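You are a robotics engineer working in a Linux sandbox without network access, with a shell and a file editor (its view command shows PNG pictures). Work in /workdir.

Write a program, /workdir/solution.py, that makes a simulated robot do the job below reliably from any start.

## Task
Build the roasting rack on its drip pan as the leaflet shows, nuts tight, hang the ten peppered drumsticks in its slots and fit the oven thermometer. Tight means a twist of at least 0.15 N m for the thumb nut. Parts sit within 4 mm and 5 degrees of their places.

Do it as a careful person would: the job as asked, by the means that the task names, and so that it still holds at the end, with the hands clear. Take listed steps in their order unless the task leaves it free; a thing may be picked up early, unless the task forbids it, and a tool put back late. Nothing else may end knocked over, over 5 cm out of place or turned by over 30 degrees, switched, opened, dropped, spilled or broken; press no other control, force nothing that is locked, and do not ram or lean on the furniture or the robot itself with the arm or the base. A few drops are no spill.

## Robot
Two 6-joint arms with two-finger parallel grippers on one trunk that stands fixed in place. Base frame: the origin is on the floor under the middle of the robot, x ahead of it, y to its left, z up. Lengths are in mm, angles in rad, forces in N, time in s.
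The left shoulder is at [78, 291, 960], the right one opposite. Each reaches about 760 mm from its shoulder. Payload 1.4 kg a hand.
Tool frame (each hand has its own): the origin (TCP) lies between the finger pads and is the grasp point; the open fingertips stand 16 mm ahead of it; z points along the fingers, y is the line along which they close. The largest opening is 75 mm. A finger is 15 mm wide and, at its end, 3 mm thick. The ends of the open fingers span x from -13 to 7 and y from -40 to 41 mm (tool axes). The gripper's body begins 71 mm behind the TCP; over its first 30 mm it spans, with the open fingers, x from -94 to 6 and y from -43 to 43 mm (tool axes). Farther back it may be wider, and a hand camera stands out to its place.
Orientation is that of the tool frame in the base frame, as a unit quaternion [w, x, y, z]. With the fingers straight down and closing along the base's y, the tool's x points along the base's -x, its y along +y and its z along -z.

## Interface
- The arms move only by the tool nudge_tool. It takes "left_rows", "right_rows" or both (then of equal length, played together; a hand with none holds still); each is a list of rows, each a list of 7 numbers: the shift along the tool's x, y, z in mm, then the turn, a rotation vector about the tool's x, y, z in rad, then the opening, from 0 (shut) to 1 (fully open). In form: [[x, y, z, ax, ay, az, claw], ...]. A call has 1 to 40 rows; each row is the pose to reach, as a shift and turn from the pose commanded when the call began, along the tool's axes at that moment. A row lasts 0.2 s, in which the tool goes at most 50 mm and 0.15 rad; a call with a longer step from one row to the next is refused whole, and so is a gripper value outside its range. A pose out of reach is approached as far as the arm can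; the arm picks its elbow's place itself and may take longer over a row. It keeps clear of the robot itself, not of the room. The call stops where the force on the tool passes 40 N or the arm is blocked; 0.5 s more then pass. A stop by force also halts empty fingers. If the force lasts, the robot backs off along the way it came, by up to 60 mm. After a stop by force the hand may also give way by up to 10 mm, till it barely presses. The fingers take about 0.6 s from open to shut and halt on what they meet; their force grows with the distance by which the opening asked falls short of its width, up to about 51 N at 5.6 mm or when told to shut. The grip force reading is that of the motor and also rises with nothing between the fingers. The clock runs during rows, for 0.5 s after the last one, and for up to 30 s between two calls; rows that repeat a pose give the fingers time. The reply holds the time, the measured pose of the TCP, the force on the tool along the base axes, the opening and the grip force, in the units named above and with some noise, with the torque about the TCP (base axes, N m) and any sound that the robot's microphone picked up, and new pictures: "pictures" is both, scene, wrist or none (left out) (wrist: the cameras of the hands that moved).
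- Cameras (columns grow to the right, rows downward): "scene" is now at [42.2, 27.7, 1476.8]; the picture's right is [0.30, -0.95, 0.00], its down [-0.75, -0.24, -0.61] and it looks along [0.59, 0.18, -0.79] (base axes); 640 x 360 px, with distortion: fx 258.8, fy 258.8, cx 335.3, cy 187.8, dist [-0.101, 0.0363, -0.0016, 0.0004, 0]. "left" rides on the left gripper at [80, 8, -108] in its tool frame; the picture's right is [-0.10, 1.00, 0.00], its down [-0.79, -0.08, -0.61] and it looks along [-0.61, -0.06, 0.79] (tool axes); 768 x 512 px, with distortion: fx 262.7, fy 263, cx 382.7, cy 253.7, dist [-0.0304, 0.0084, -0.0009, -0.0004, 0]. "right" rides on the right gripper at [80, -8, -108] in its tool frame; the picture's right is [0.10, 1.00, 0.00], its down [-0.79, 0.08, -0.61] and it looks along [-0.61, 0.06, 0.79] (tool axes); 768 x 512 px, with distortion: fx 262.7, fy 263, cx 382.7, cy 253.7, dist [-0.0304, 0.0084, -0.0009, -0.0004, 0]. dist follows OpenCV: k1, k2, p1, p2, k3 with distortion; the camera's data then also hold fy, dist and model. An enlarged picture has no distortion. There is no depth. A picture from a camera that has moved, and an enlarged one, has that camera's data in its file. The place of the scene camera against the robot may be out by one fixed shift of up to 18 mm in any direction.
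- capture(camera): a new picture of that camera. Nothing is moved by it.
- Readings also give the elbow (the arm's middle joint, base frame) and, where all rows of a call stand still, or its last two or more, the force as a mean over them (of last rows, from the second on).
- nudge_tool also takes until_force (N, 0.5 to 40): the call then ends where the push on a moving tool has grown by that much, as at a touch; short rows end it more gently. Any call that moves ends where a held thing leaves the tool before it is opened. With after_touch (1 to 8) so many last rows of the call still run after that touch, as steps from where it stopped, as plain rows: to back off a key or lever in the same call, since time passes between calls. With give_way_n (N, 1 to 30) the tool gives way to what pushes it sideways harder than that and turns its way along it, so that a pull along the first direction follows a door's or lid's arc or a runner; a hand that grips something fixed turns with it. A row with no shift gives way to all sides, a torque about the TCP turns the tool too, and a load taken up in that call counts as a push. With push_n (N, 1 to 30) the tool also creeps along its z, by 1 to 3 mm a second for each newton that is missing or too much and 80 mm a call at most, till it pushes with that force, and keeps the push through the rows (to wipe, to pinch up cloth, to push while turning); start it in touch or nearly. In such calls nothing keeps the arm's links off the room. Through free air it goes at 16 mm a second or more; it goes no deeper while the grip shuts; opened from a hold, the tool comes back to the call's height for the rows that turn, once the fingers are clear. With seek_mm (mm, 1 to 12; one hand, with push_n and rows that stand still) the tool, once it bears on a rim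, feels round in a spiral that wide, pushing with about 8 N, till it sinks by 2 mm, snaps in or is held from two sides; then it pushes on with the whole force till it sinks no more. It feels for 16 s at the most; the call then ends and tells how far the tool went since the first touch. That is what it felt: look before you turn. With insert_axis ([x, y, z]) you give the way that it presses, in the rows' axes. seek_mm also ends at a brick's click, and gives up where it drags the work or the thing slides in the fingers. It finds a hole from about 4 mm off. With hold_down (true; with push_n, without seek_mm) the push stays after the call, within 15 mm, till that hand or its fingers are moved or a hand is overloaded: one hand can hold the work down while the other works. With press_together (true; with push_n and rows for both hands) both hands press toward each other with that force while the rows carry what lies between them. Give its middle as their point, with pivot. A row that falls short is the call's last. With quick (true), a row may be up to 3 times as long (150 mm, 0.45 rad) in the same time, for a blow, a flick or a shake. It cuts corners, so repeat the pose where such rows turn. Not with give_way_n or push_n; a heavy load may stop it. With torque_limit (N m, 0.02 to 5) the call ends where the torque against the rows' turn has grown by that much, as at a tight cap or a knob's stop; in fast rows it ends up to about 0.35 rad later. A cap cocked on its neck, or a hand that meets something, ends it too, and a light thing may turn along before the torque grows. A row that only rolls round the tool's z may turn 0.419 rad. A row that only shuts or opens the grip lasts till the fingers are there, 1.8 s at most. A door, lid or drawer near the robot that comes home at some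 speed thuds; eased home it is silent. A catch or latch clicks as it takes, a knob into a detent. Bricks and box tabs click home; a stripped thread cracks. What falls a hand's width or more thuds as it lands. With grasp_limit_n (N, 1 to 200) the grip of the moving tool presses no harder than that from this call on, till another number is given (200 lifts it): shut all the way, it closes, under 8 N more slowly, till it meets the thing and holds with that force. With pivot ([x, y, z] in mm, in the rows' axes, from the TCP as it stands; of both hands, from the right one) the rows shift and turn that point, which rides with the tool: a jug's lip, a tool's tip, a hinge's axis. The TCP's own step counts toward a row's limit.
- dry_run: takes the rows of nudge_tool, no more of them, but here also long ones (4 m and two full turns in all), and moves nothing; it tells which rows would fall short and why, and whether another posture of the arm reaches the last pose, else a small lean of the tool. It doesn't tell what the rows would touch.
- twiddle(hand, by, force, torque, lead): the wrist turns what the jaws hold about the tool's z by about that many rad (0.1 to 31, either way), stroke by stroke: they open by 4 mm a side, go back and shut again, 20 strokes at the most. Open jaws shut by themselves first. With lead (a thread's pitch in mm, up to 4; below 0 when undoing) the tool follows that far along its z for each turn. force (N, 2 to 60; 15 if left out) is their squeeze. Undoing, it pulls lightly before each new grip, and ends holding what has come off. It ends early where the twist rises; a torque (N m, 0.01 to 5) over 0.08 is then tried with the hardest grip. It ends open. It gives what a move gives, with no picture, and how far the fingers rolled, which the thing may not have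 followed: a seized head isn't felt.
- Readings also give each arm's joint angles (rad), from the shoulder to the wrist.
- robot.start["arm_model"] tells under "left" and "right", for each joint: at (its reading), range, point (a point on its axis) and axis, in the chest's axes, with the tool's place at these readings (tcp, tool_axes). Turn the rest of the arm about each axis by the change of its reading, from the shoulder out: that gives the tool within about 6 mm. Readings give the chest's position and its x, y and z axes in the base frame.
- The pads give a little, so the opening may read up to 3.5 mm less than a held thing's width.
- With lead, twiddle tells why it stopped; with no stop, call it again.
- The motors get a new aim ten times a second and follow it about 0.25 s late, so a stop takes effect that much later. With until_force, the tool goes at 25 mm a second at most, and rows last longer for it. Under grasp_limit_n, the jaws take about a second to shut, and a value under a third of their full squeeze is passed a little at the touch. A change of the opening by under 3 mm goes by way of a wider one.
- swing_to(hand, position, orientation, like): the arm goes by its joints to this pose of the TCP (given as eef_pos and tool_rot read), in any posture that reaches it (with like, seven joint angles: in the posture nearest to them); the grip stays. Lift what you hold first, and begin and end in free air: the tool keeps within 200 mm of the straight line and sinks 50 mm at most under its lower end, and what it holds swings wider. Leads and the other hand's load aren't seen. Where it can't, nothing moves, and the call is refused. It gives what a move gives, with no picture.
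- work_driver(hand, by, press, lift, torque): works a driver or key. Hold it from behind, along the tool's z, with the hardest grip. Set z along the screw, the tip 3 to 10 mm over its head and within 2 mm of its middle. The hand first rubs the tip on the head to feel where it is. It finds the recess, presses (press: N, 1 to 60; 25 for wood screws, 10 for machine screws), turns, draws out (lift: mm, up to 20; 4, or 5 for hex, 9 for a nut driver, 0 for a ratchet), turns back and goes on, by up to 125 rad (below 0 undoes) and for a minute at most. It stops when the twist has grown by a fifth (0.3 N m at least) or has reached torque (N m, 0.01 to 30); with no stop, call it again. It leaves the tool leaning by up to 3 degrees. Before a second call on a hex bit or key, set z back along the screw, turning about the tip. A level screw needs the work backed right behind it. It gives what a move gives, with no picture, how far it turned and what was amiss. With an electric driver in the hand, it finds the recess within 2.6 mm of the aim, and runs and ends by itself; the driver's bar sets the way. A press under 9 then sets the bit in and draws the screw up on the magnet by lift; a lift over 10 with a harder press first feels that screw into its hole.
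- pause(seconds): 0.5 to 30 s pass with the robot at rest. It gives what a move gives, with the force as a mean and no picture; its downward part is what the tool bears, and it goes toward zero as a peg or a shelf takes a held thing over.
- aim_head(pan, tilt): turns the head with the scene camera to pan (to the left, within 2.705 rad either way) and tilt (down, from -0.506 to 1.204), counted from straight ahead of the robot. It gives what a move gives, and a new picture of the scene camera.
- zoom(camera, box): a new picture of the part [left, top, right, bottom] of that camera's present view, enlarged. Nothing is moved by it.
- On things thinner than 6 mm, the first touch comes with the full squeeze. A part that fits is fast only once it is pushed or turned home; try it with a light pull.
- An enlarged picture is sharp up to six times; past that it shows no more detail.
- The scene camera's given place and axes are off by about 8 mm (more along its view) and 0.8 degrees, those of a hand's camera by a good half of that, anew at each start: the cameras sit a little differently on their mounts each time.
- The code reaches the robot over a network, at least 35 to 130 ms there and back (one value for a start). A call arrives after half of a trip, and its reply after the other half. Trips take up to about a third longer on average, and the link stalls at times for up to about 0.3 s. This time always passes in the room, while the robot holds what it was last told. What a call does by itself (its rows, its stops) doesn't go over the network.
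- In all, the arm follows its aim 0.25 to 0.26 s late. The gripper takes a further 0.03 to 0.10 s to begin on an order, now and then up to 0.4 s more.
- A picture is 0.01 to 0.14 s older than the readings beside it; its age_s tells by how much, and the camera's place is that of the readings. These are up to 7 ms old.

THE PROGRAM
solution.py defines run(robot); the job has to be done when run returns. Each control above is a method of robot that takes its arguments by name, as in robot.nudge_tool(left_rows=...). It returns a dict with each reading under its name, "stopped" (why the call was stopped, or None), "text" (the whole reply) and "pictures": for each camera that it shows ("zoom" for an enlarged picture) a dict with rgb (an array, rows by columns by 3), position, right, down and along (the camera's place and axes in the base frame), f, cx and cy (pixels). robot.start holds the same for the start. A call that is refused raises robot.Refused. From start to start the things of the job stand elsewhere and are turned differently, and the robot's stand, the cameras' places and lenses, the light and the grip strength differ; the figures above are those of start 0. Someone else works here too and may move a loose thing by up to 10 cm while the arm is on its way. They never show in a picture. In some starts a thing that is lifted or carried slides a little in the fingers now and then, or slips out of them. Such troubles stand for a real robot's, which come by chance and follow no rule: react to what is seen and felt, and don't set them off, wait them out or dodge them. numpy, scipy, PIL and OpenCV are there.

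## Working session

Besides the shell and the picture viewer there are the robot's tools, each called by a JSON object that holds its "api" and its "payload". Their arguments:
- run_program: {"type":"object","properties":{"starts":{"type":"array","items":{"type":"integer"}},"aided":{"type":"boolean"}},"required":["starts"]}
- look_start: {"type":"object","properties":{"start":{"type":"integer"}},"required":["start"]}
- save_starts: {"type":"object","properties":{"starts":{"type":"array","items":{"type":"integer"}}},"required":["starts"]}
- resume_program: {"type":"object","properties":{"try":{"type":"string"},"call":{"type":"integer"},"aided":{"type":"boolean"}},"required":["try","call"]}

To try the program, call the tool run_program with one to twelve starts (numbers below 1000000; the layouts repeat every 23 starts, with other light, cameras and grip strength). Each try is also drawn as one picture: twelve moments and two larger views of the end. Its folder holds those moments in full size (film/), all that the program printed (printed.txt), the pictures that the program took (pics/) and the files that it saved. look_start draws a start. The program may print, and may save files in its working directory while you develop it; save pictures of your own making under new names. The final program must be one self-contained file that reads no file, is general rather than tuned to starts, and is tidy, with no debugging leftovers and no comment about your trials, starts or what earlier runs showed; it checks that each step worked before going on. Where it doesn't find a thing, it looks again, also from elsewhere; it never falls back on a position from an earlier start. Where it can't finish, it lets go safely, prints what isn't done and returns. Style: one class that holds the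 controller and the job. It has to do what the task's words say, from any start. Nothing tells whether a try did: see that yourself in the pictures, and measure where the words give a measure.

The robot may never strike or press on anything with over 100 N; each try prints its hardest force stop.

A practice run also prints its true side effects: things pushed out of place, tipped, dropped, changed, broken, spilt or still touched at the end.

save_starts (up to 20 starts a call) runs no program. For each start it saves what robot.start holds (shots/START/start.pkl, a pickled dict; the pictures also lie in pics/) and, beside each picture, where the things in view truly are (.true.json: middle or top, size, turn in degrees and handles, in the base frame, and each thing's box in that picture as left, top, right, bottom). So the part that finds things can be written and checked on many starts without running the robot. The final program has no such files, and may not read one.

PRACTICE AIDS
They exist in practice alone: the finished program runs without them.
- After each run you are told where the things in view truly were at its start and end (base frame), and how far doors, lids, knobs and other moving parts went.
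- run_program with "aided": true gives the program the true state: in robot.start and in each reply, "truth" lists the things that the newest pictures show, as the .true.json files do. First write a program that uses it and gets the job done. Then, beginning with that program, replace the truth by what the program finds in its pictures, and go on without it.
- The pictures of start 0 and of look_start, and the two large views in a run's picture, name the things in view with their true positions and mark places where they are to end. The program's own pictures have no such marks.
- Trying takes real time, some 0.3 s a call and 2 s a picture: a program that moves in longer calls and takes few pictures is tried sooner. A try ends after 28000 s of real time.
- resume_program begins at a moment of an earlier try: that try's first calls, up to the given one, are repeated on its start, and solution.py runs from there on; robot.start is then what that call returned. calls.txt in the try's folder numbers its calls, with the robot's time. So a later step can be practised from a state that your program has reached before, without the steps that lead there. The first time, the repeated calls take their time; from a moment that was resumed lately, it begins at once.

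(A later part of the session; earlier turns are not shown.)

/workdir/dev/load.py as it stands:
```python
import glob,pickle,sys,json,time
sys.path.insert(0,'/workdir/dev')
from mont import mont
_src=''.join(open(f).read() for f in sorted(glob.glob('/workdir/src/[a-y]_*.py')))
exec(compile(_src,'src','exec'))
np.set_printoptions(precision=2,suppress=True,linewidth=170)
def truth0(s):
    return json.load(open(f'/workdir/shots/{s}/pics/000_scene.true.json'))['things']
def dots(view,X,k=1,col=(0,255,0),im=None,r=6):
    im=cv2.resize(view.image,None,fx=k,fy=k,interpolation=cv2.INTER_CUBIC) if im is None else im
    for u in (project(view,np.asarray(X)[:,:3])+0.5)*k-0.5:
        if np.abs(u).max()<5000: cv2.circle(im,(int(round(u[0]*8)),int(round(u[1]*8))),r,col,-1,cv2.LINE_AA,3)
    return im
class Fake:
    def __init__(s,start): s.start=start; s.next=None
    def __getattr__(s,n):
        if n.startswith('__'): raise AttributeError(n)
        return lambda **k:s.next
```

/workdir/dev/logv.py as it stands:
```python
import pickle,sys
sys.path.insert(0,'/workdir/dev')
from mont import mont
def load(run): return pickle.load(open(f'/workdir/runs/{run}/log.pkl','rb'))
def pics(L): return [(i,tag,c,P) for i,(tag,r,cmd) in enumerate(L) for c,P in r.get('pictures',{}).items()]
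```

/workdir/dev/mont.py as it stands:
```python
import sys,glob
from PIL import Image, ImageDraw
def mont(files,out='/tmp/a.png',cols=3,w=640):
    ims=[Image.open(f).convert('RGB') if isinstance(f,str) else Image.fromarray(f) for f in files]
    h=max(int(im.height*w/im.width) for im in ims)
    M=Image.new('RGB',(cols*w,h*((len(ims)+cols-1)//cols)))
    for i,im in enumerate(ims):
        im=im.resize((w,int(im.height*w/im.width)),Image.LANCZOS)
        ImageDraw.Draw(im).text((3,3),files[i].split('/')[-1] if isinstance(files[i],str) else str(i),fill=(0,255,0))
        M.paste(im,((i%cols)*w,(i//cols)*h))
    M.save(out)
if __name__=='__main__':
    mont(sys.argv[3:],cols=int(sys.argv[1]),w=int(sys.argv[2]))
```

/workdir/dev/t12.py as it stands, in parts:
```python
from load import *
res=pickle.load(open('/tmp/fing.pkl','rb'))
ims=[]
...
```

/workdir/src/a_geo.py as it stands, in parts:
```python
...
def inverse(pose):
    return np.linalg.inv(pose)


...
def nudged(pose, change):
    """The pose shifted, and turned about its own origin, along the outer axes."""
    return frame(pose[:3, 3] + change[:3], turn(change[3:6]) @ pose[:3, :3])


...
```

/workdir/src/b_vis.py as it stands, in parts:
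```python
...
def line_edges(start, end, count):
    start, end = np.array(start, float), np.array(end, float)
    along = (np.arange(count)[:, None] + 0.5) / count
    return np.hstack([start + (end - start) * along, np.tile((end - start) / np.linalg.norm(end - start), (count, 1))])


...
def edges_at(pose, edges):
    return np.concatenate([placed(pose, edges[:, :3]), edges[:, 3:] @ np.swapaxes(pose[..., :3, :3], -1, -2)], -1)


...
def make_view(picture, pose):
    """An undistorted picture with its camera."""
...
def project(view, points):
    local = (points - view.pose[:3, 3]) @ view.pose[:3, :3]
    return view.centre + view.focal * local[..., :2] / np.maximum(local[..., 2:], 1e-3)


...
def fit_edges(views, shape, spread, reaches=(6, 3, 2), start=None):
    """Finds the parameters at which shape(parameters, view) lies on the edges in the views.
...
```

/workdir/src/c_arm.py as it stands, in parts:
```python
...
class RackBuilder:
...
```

View /tmp/a.png

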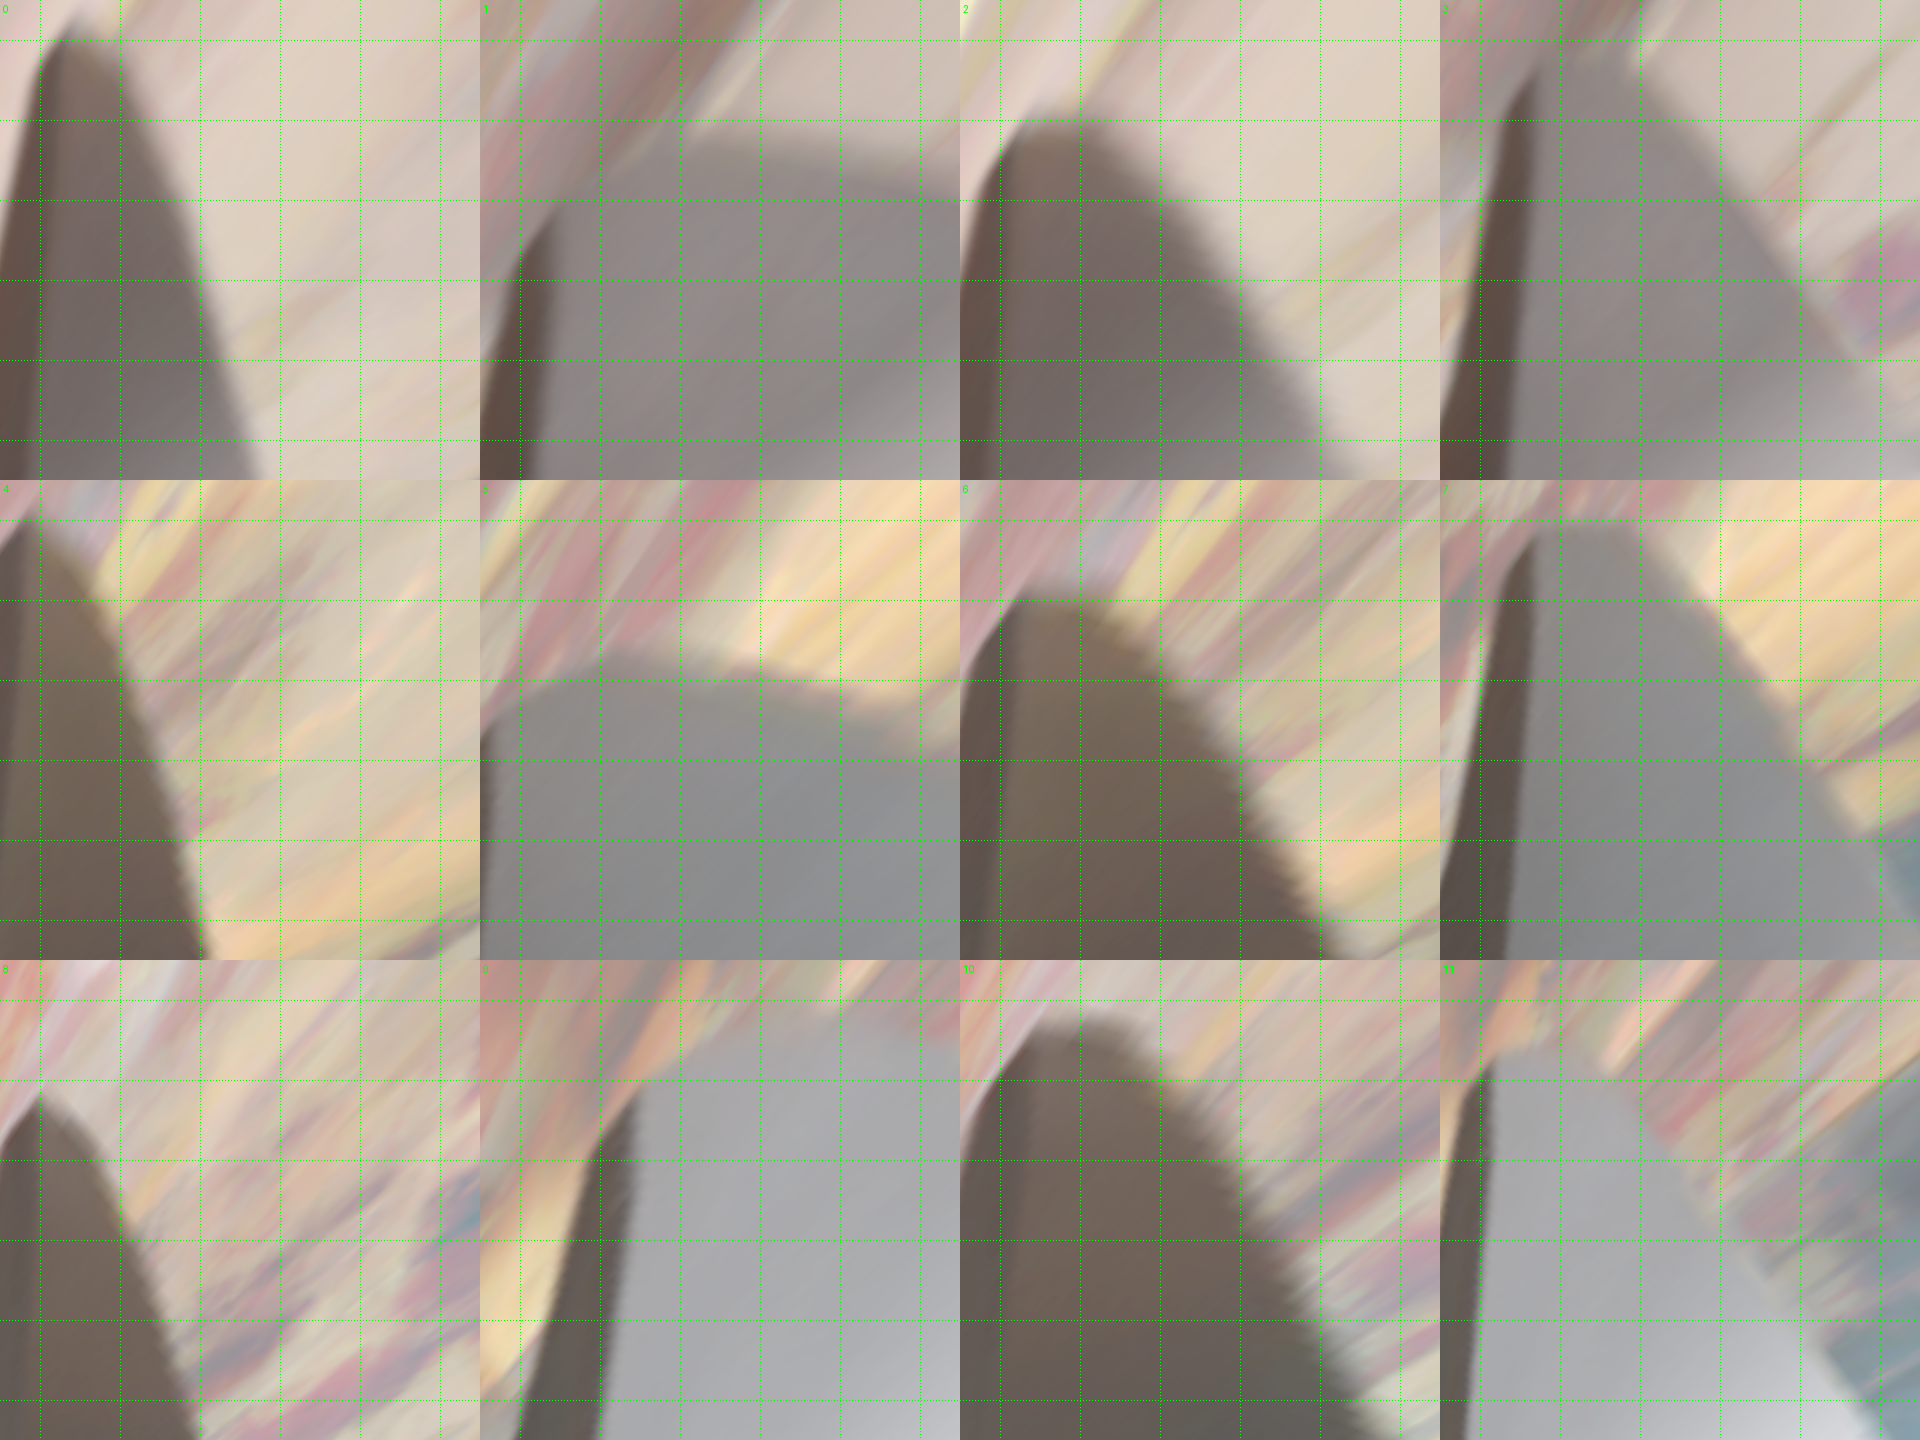

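```bash
cd /workdir/dev; cat > t13.py <<'E'
from load import *
from logv import load,pics
from scipy.optimize import least_squares
L=load('005_start1'); S=L[0][1]; b=RackBuilder(Fake(S)); m=b.arms['right'].mount
V={i:make_view(P,m) for i,tag,c,P in pics(L) if i in(50,52,54)}
W={i:L[i-1][1]['right_gripper_width'] for i in V}; print(W)
picks={'apex':[(50,-1,203,190),(50,1,559,221),(52,-1,1093-768,201),(52,1,1210-768,210),(54,-1,378,204),(54,1,384,205)],
'knee':[(50,-1,135,265),(52,-1,1050-768,276),(54,-1,348,285),(54,1,417,289),(52,1,1260-768,293)],
'corner':[(52,-1,897-768,447),(54,-1,226,444)],
'back':[(50,-1,212,232),(50,1,541,253)],
'padfront':[(50,-1,68,464),(50,1,686,503),(52,-1,1038-768,476),(52,1,1266-768,490)]}
N=list(picks)
def f(x):
    r=[x[:3]/4,x[3:6]/(0.5*DEG)]
    for v in V.values(): v.pose=nudged(m,x[:6])
    for k,n in enumerate(N):
        P=x[6+3*k:9+3*k]
        for i,s,u,w in picks[n]: r.append((project(V[i],np.array([P[0],s*(W[i]/2+P[1]),P[2]]))-(u,w))/2)
    r.append([x[6+3*3+1]/0.3,x[7]-1])
    return np.concatenate(r)
r=least_squares(f,np.r_[np.zeros(6),np.tile([0,1,0.],5)]); print(r.x[:3],r.x[3:6]/DEG,dict(zip(N,r.x[6:].reshape(-1,3))),np.abs(r.fun).max())
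mont([cv2.resize(V[i].image[170:330,a:a+240],None,fx=3,fy=3,interpolation=cv2.INTER_CUBIC) for i,a in((50,80),(50,460),(52,270),(54,270))],'/tmp/a.png',2,720)
E
python t13.py
```

```text
{50: 74.9, 52: 22.9, 54: 0.0}
[-0.   1.4 -0. ] [ 0.18 -0.    0.23] {'apex': array([ 5.83,  0.91, 10.93]), 'knee': array([  7.58,   6.53, -18.7 ]), 'corner': array([ 12.78,  20.22, -59.05]), 'back': array([-5.14, -0.01, 12.57]), 'padfront': array([  4.53,   3.77, -56.93])} 3.1343906368409193
```

View /tmp/a.png

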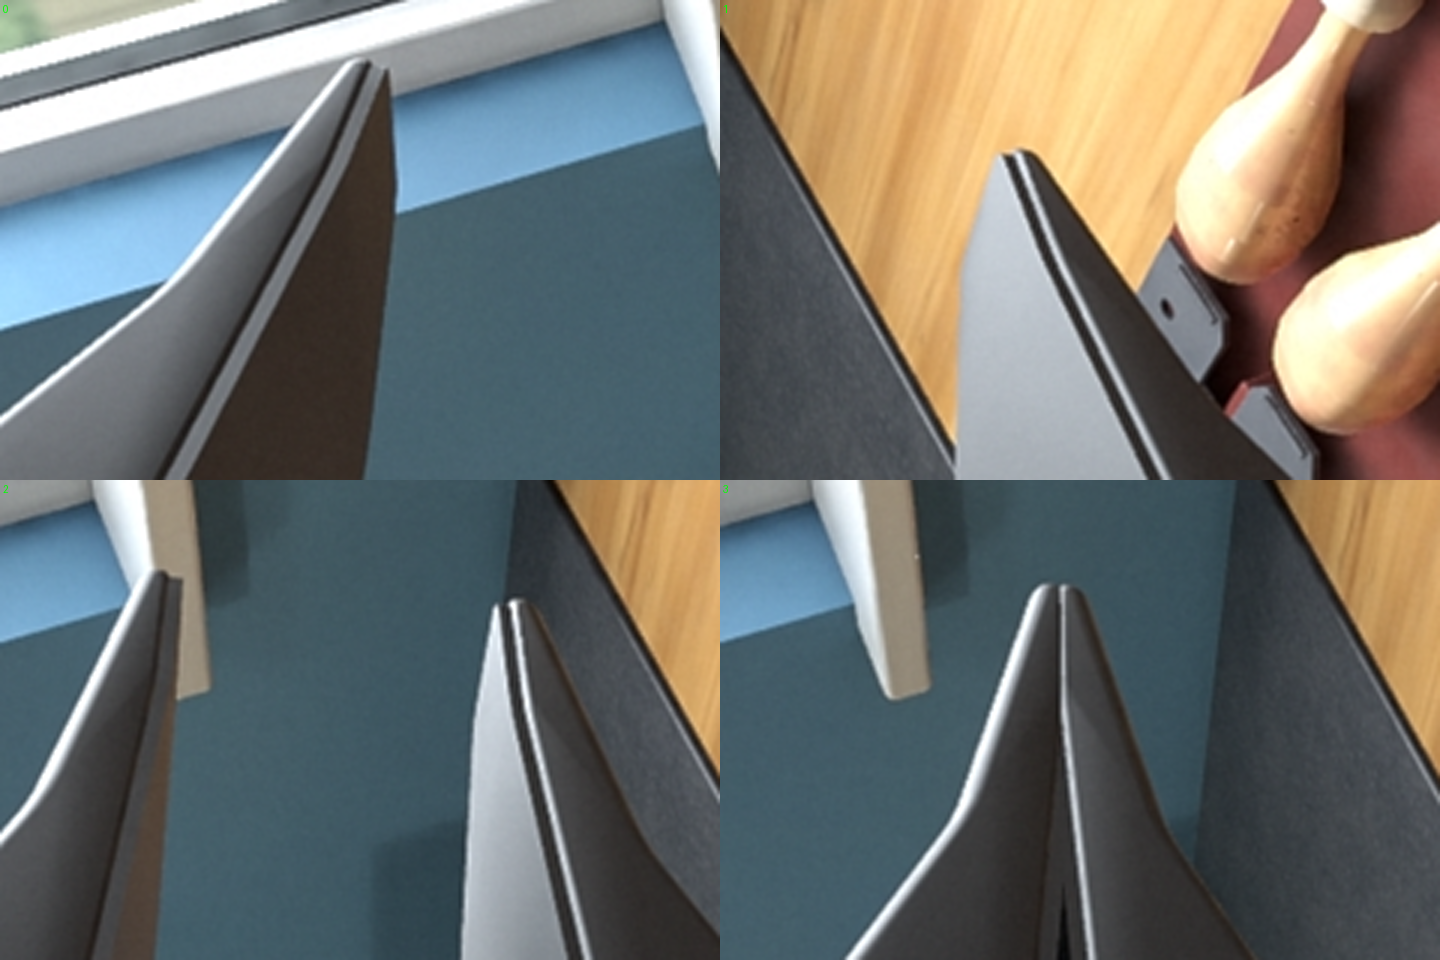

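```bash
cd /workdir/dev; cat > t14.py <<'E'
from load import *
from logv import load,pics
import scipy.linalg
res=pickle.load(open('/tmp/fing.pkl','rb')); res.pop((3,'right'))
keys=list(res); views=[]
for k,key in enumerate(keys):
    v,m,e,C=res[key]; v.pose=nudged(m,e); v.k=k; v.w=75.0; views.append(v)
for s in (0,1):
    L=load(f'005_start{s}')
    for i,tag,c,P in pics(L):
        if i in(50,52):
            k=keys.index((s,'right')); v=make_view(P,views[k].pose); v.k=k; v.w=L[i-1][1]['right_gripper_width']+0.1; views.append(v)
P0=np.array([[7,3,15],[8.8,6.5,-14.4],[14,20,-54.7],[7,0,15],[-4,0,16.5],[-40,2,-25.],[7,1.8,16]])
def model(P,w):
    E=np.vstack([line_edges(P[0],P[1],10)[:-1],line_edges(P[1],P[2],12)[1:-3],line_edges(P[3],P[4],4),line_edges(P[4],P[5],14)[1:],[[*P[6],0,1,0]]])
    E[:,1]+=w/2; return np.vstack([E,E*[1,-1,1,1,-1,1]])
def shape(x,v):
    return edges_at(v.pose@inverse(nudged(v.pose,x[21+6*v.k:27+6*v.k])),model(P0+x[:21].reshape(-1,3),v.w))
sp=scipy.linalg.block_diag(np.diag(np.array([2,2,.1,3,3,.1,4,4,.1,1,1,1,2,1,1,5,2,.1,1,.1,1])**2),*[res[k][3]+np.diag([.5,.5,.5,0,0,0])**2 for k in keys])
f=fit_edges(views,shape,sp,(9,7,5,4,3,2,2,2))
print(f.share,'\n',P0+f.values[:21].reshape(-1,3)); print(f.values[21:].reshape(-1,6)*[1,1,1,57,57,57])
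ims=[]
for v in views:
    im=dots(v,shape(f.values,v),2,r=10); ims.append(im[340:760,380:1160] if v.focal<300 else im[200:,:])
mont(ims[3:],'/tmp/a.png',3,640)
E
python t14.py
```

```text
0.7630890052356021 
 [[  6.27   2.33  15.  ]
 [  7.02   7.36 -14.4 ]
 [  8.24  23.47 -54.7 ]
 [  6.96   0.25  14.78]
 [ -5.62  -0.3   16.2 ]
 [-40.95   1.23 -25.  ]
 [  6.09   1.8   15.42]]
[[ 0.    0.    0.    0.    0.    0.  ]
 [ 1.08  0.7   1.03 -0.02  0.02 -0.13]
 [ 0.    0.    0.    0.    0.    0.  ]
 [ 0.71  1.13 -0.29 -0.03  0.02  0.04]
 [ 0.    0.    0.    0.    0.    0.  ]
 [-1.14 -0.36 -0.36  0.01 -0.    0.04]
 [-0.06 -0.16 -0.05  0.   -0.   -0.03]]
```

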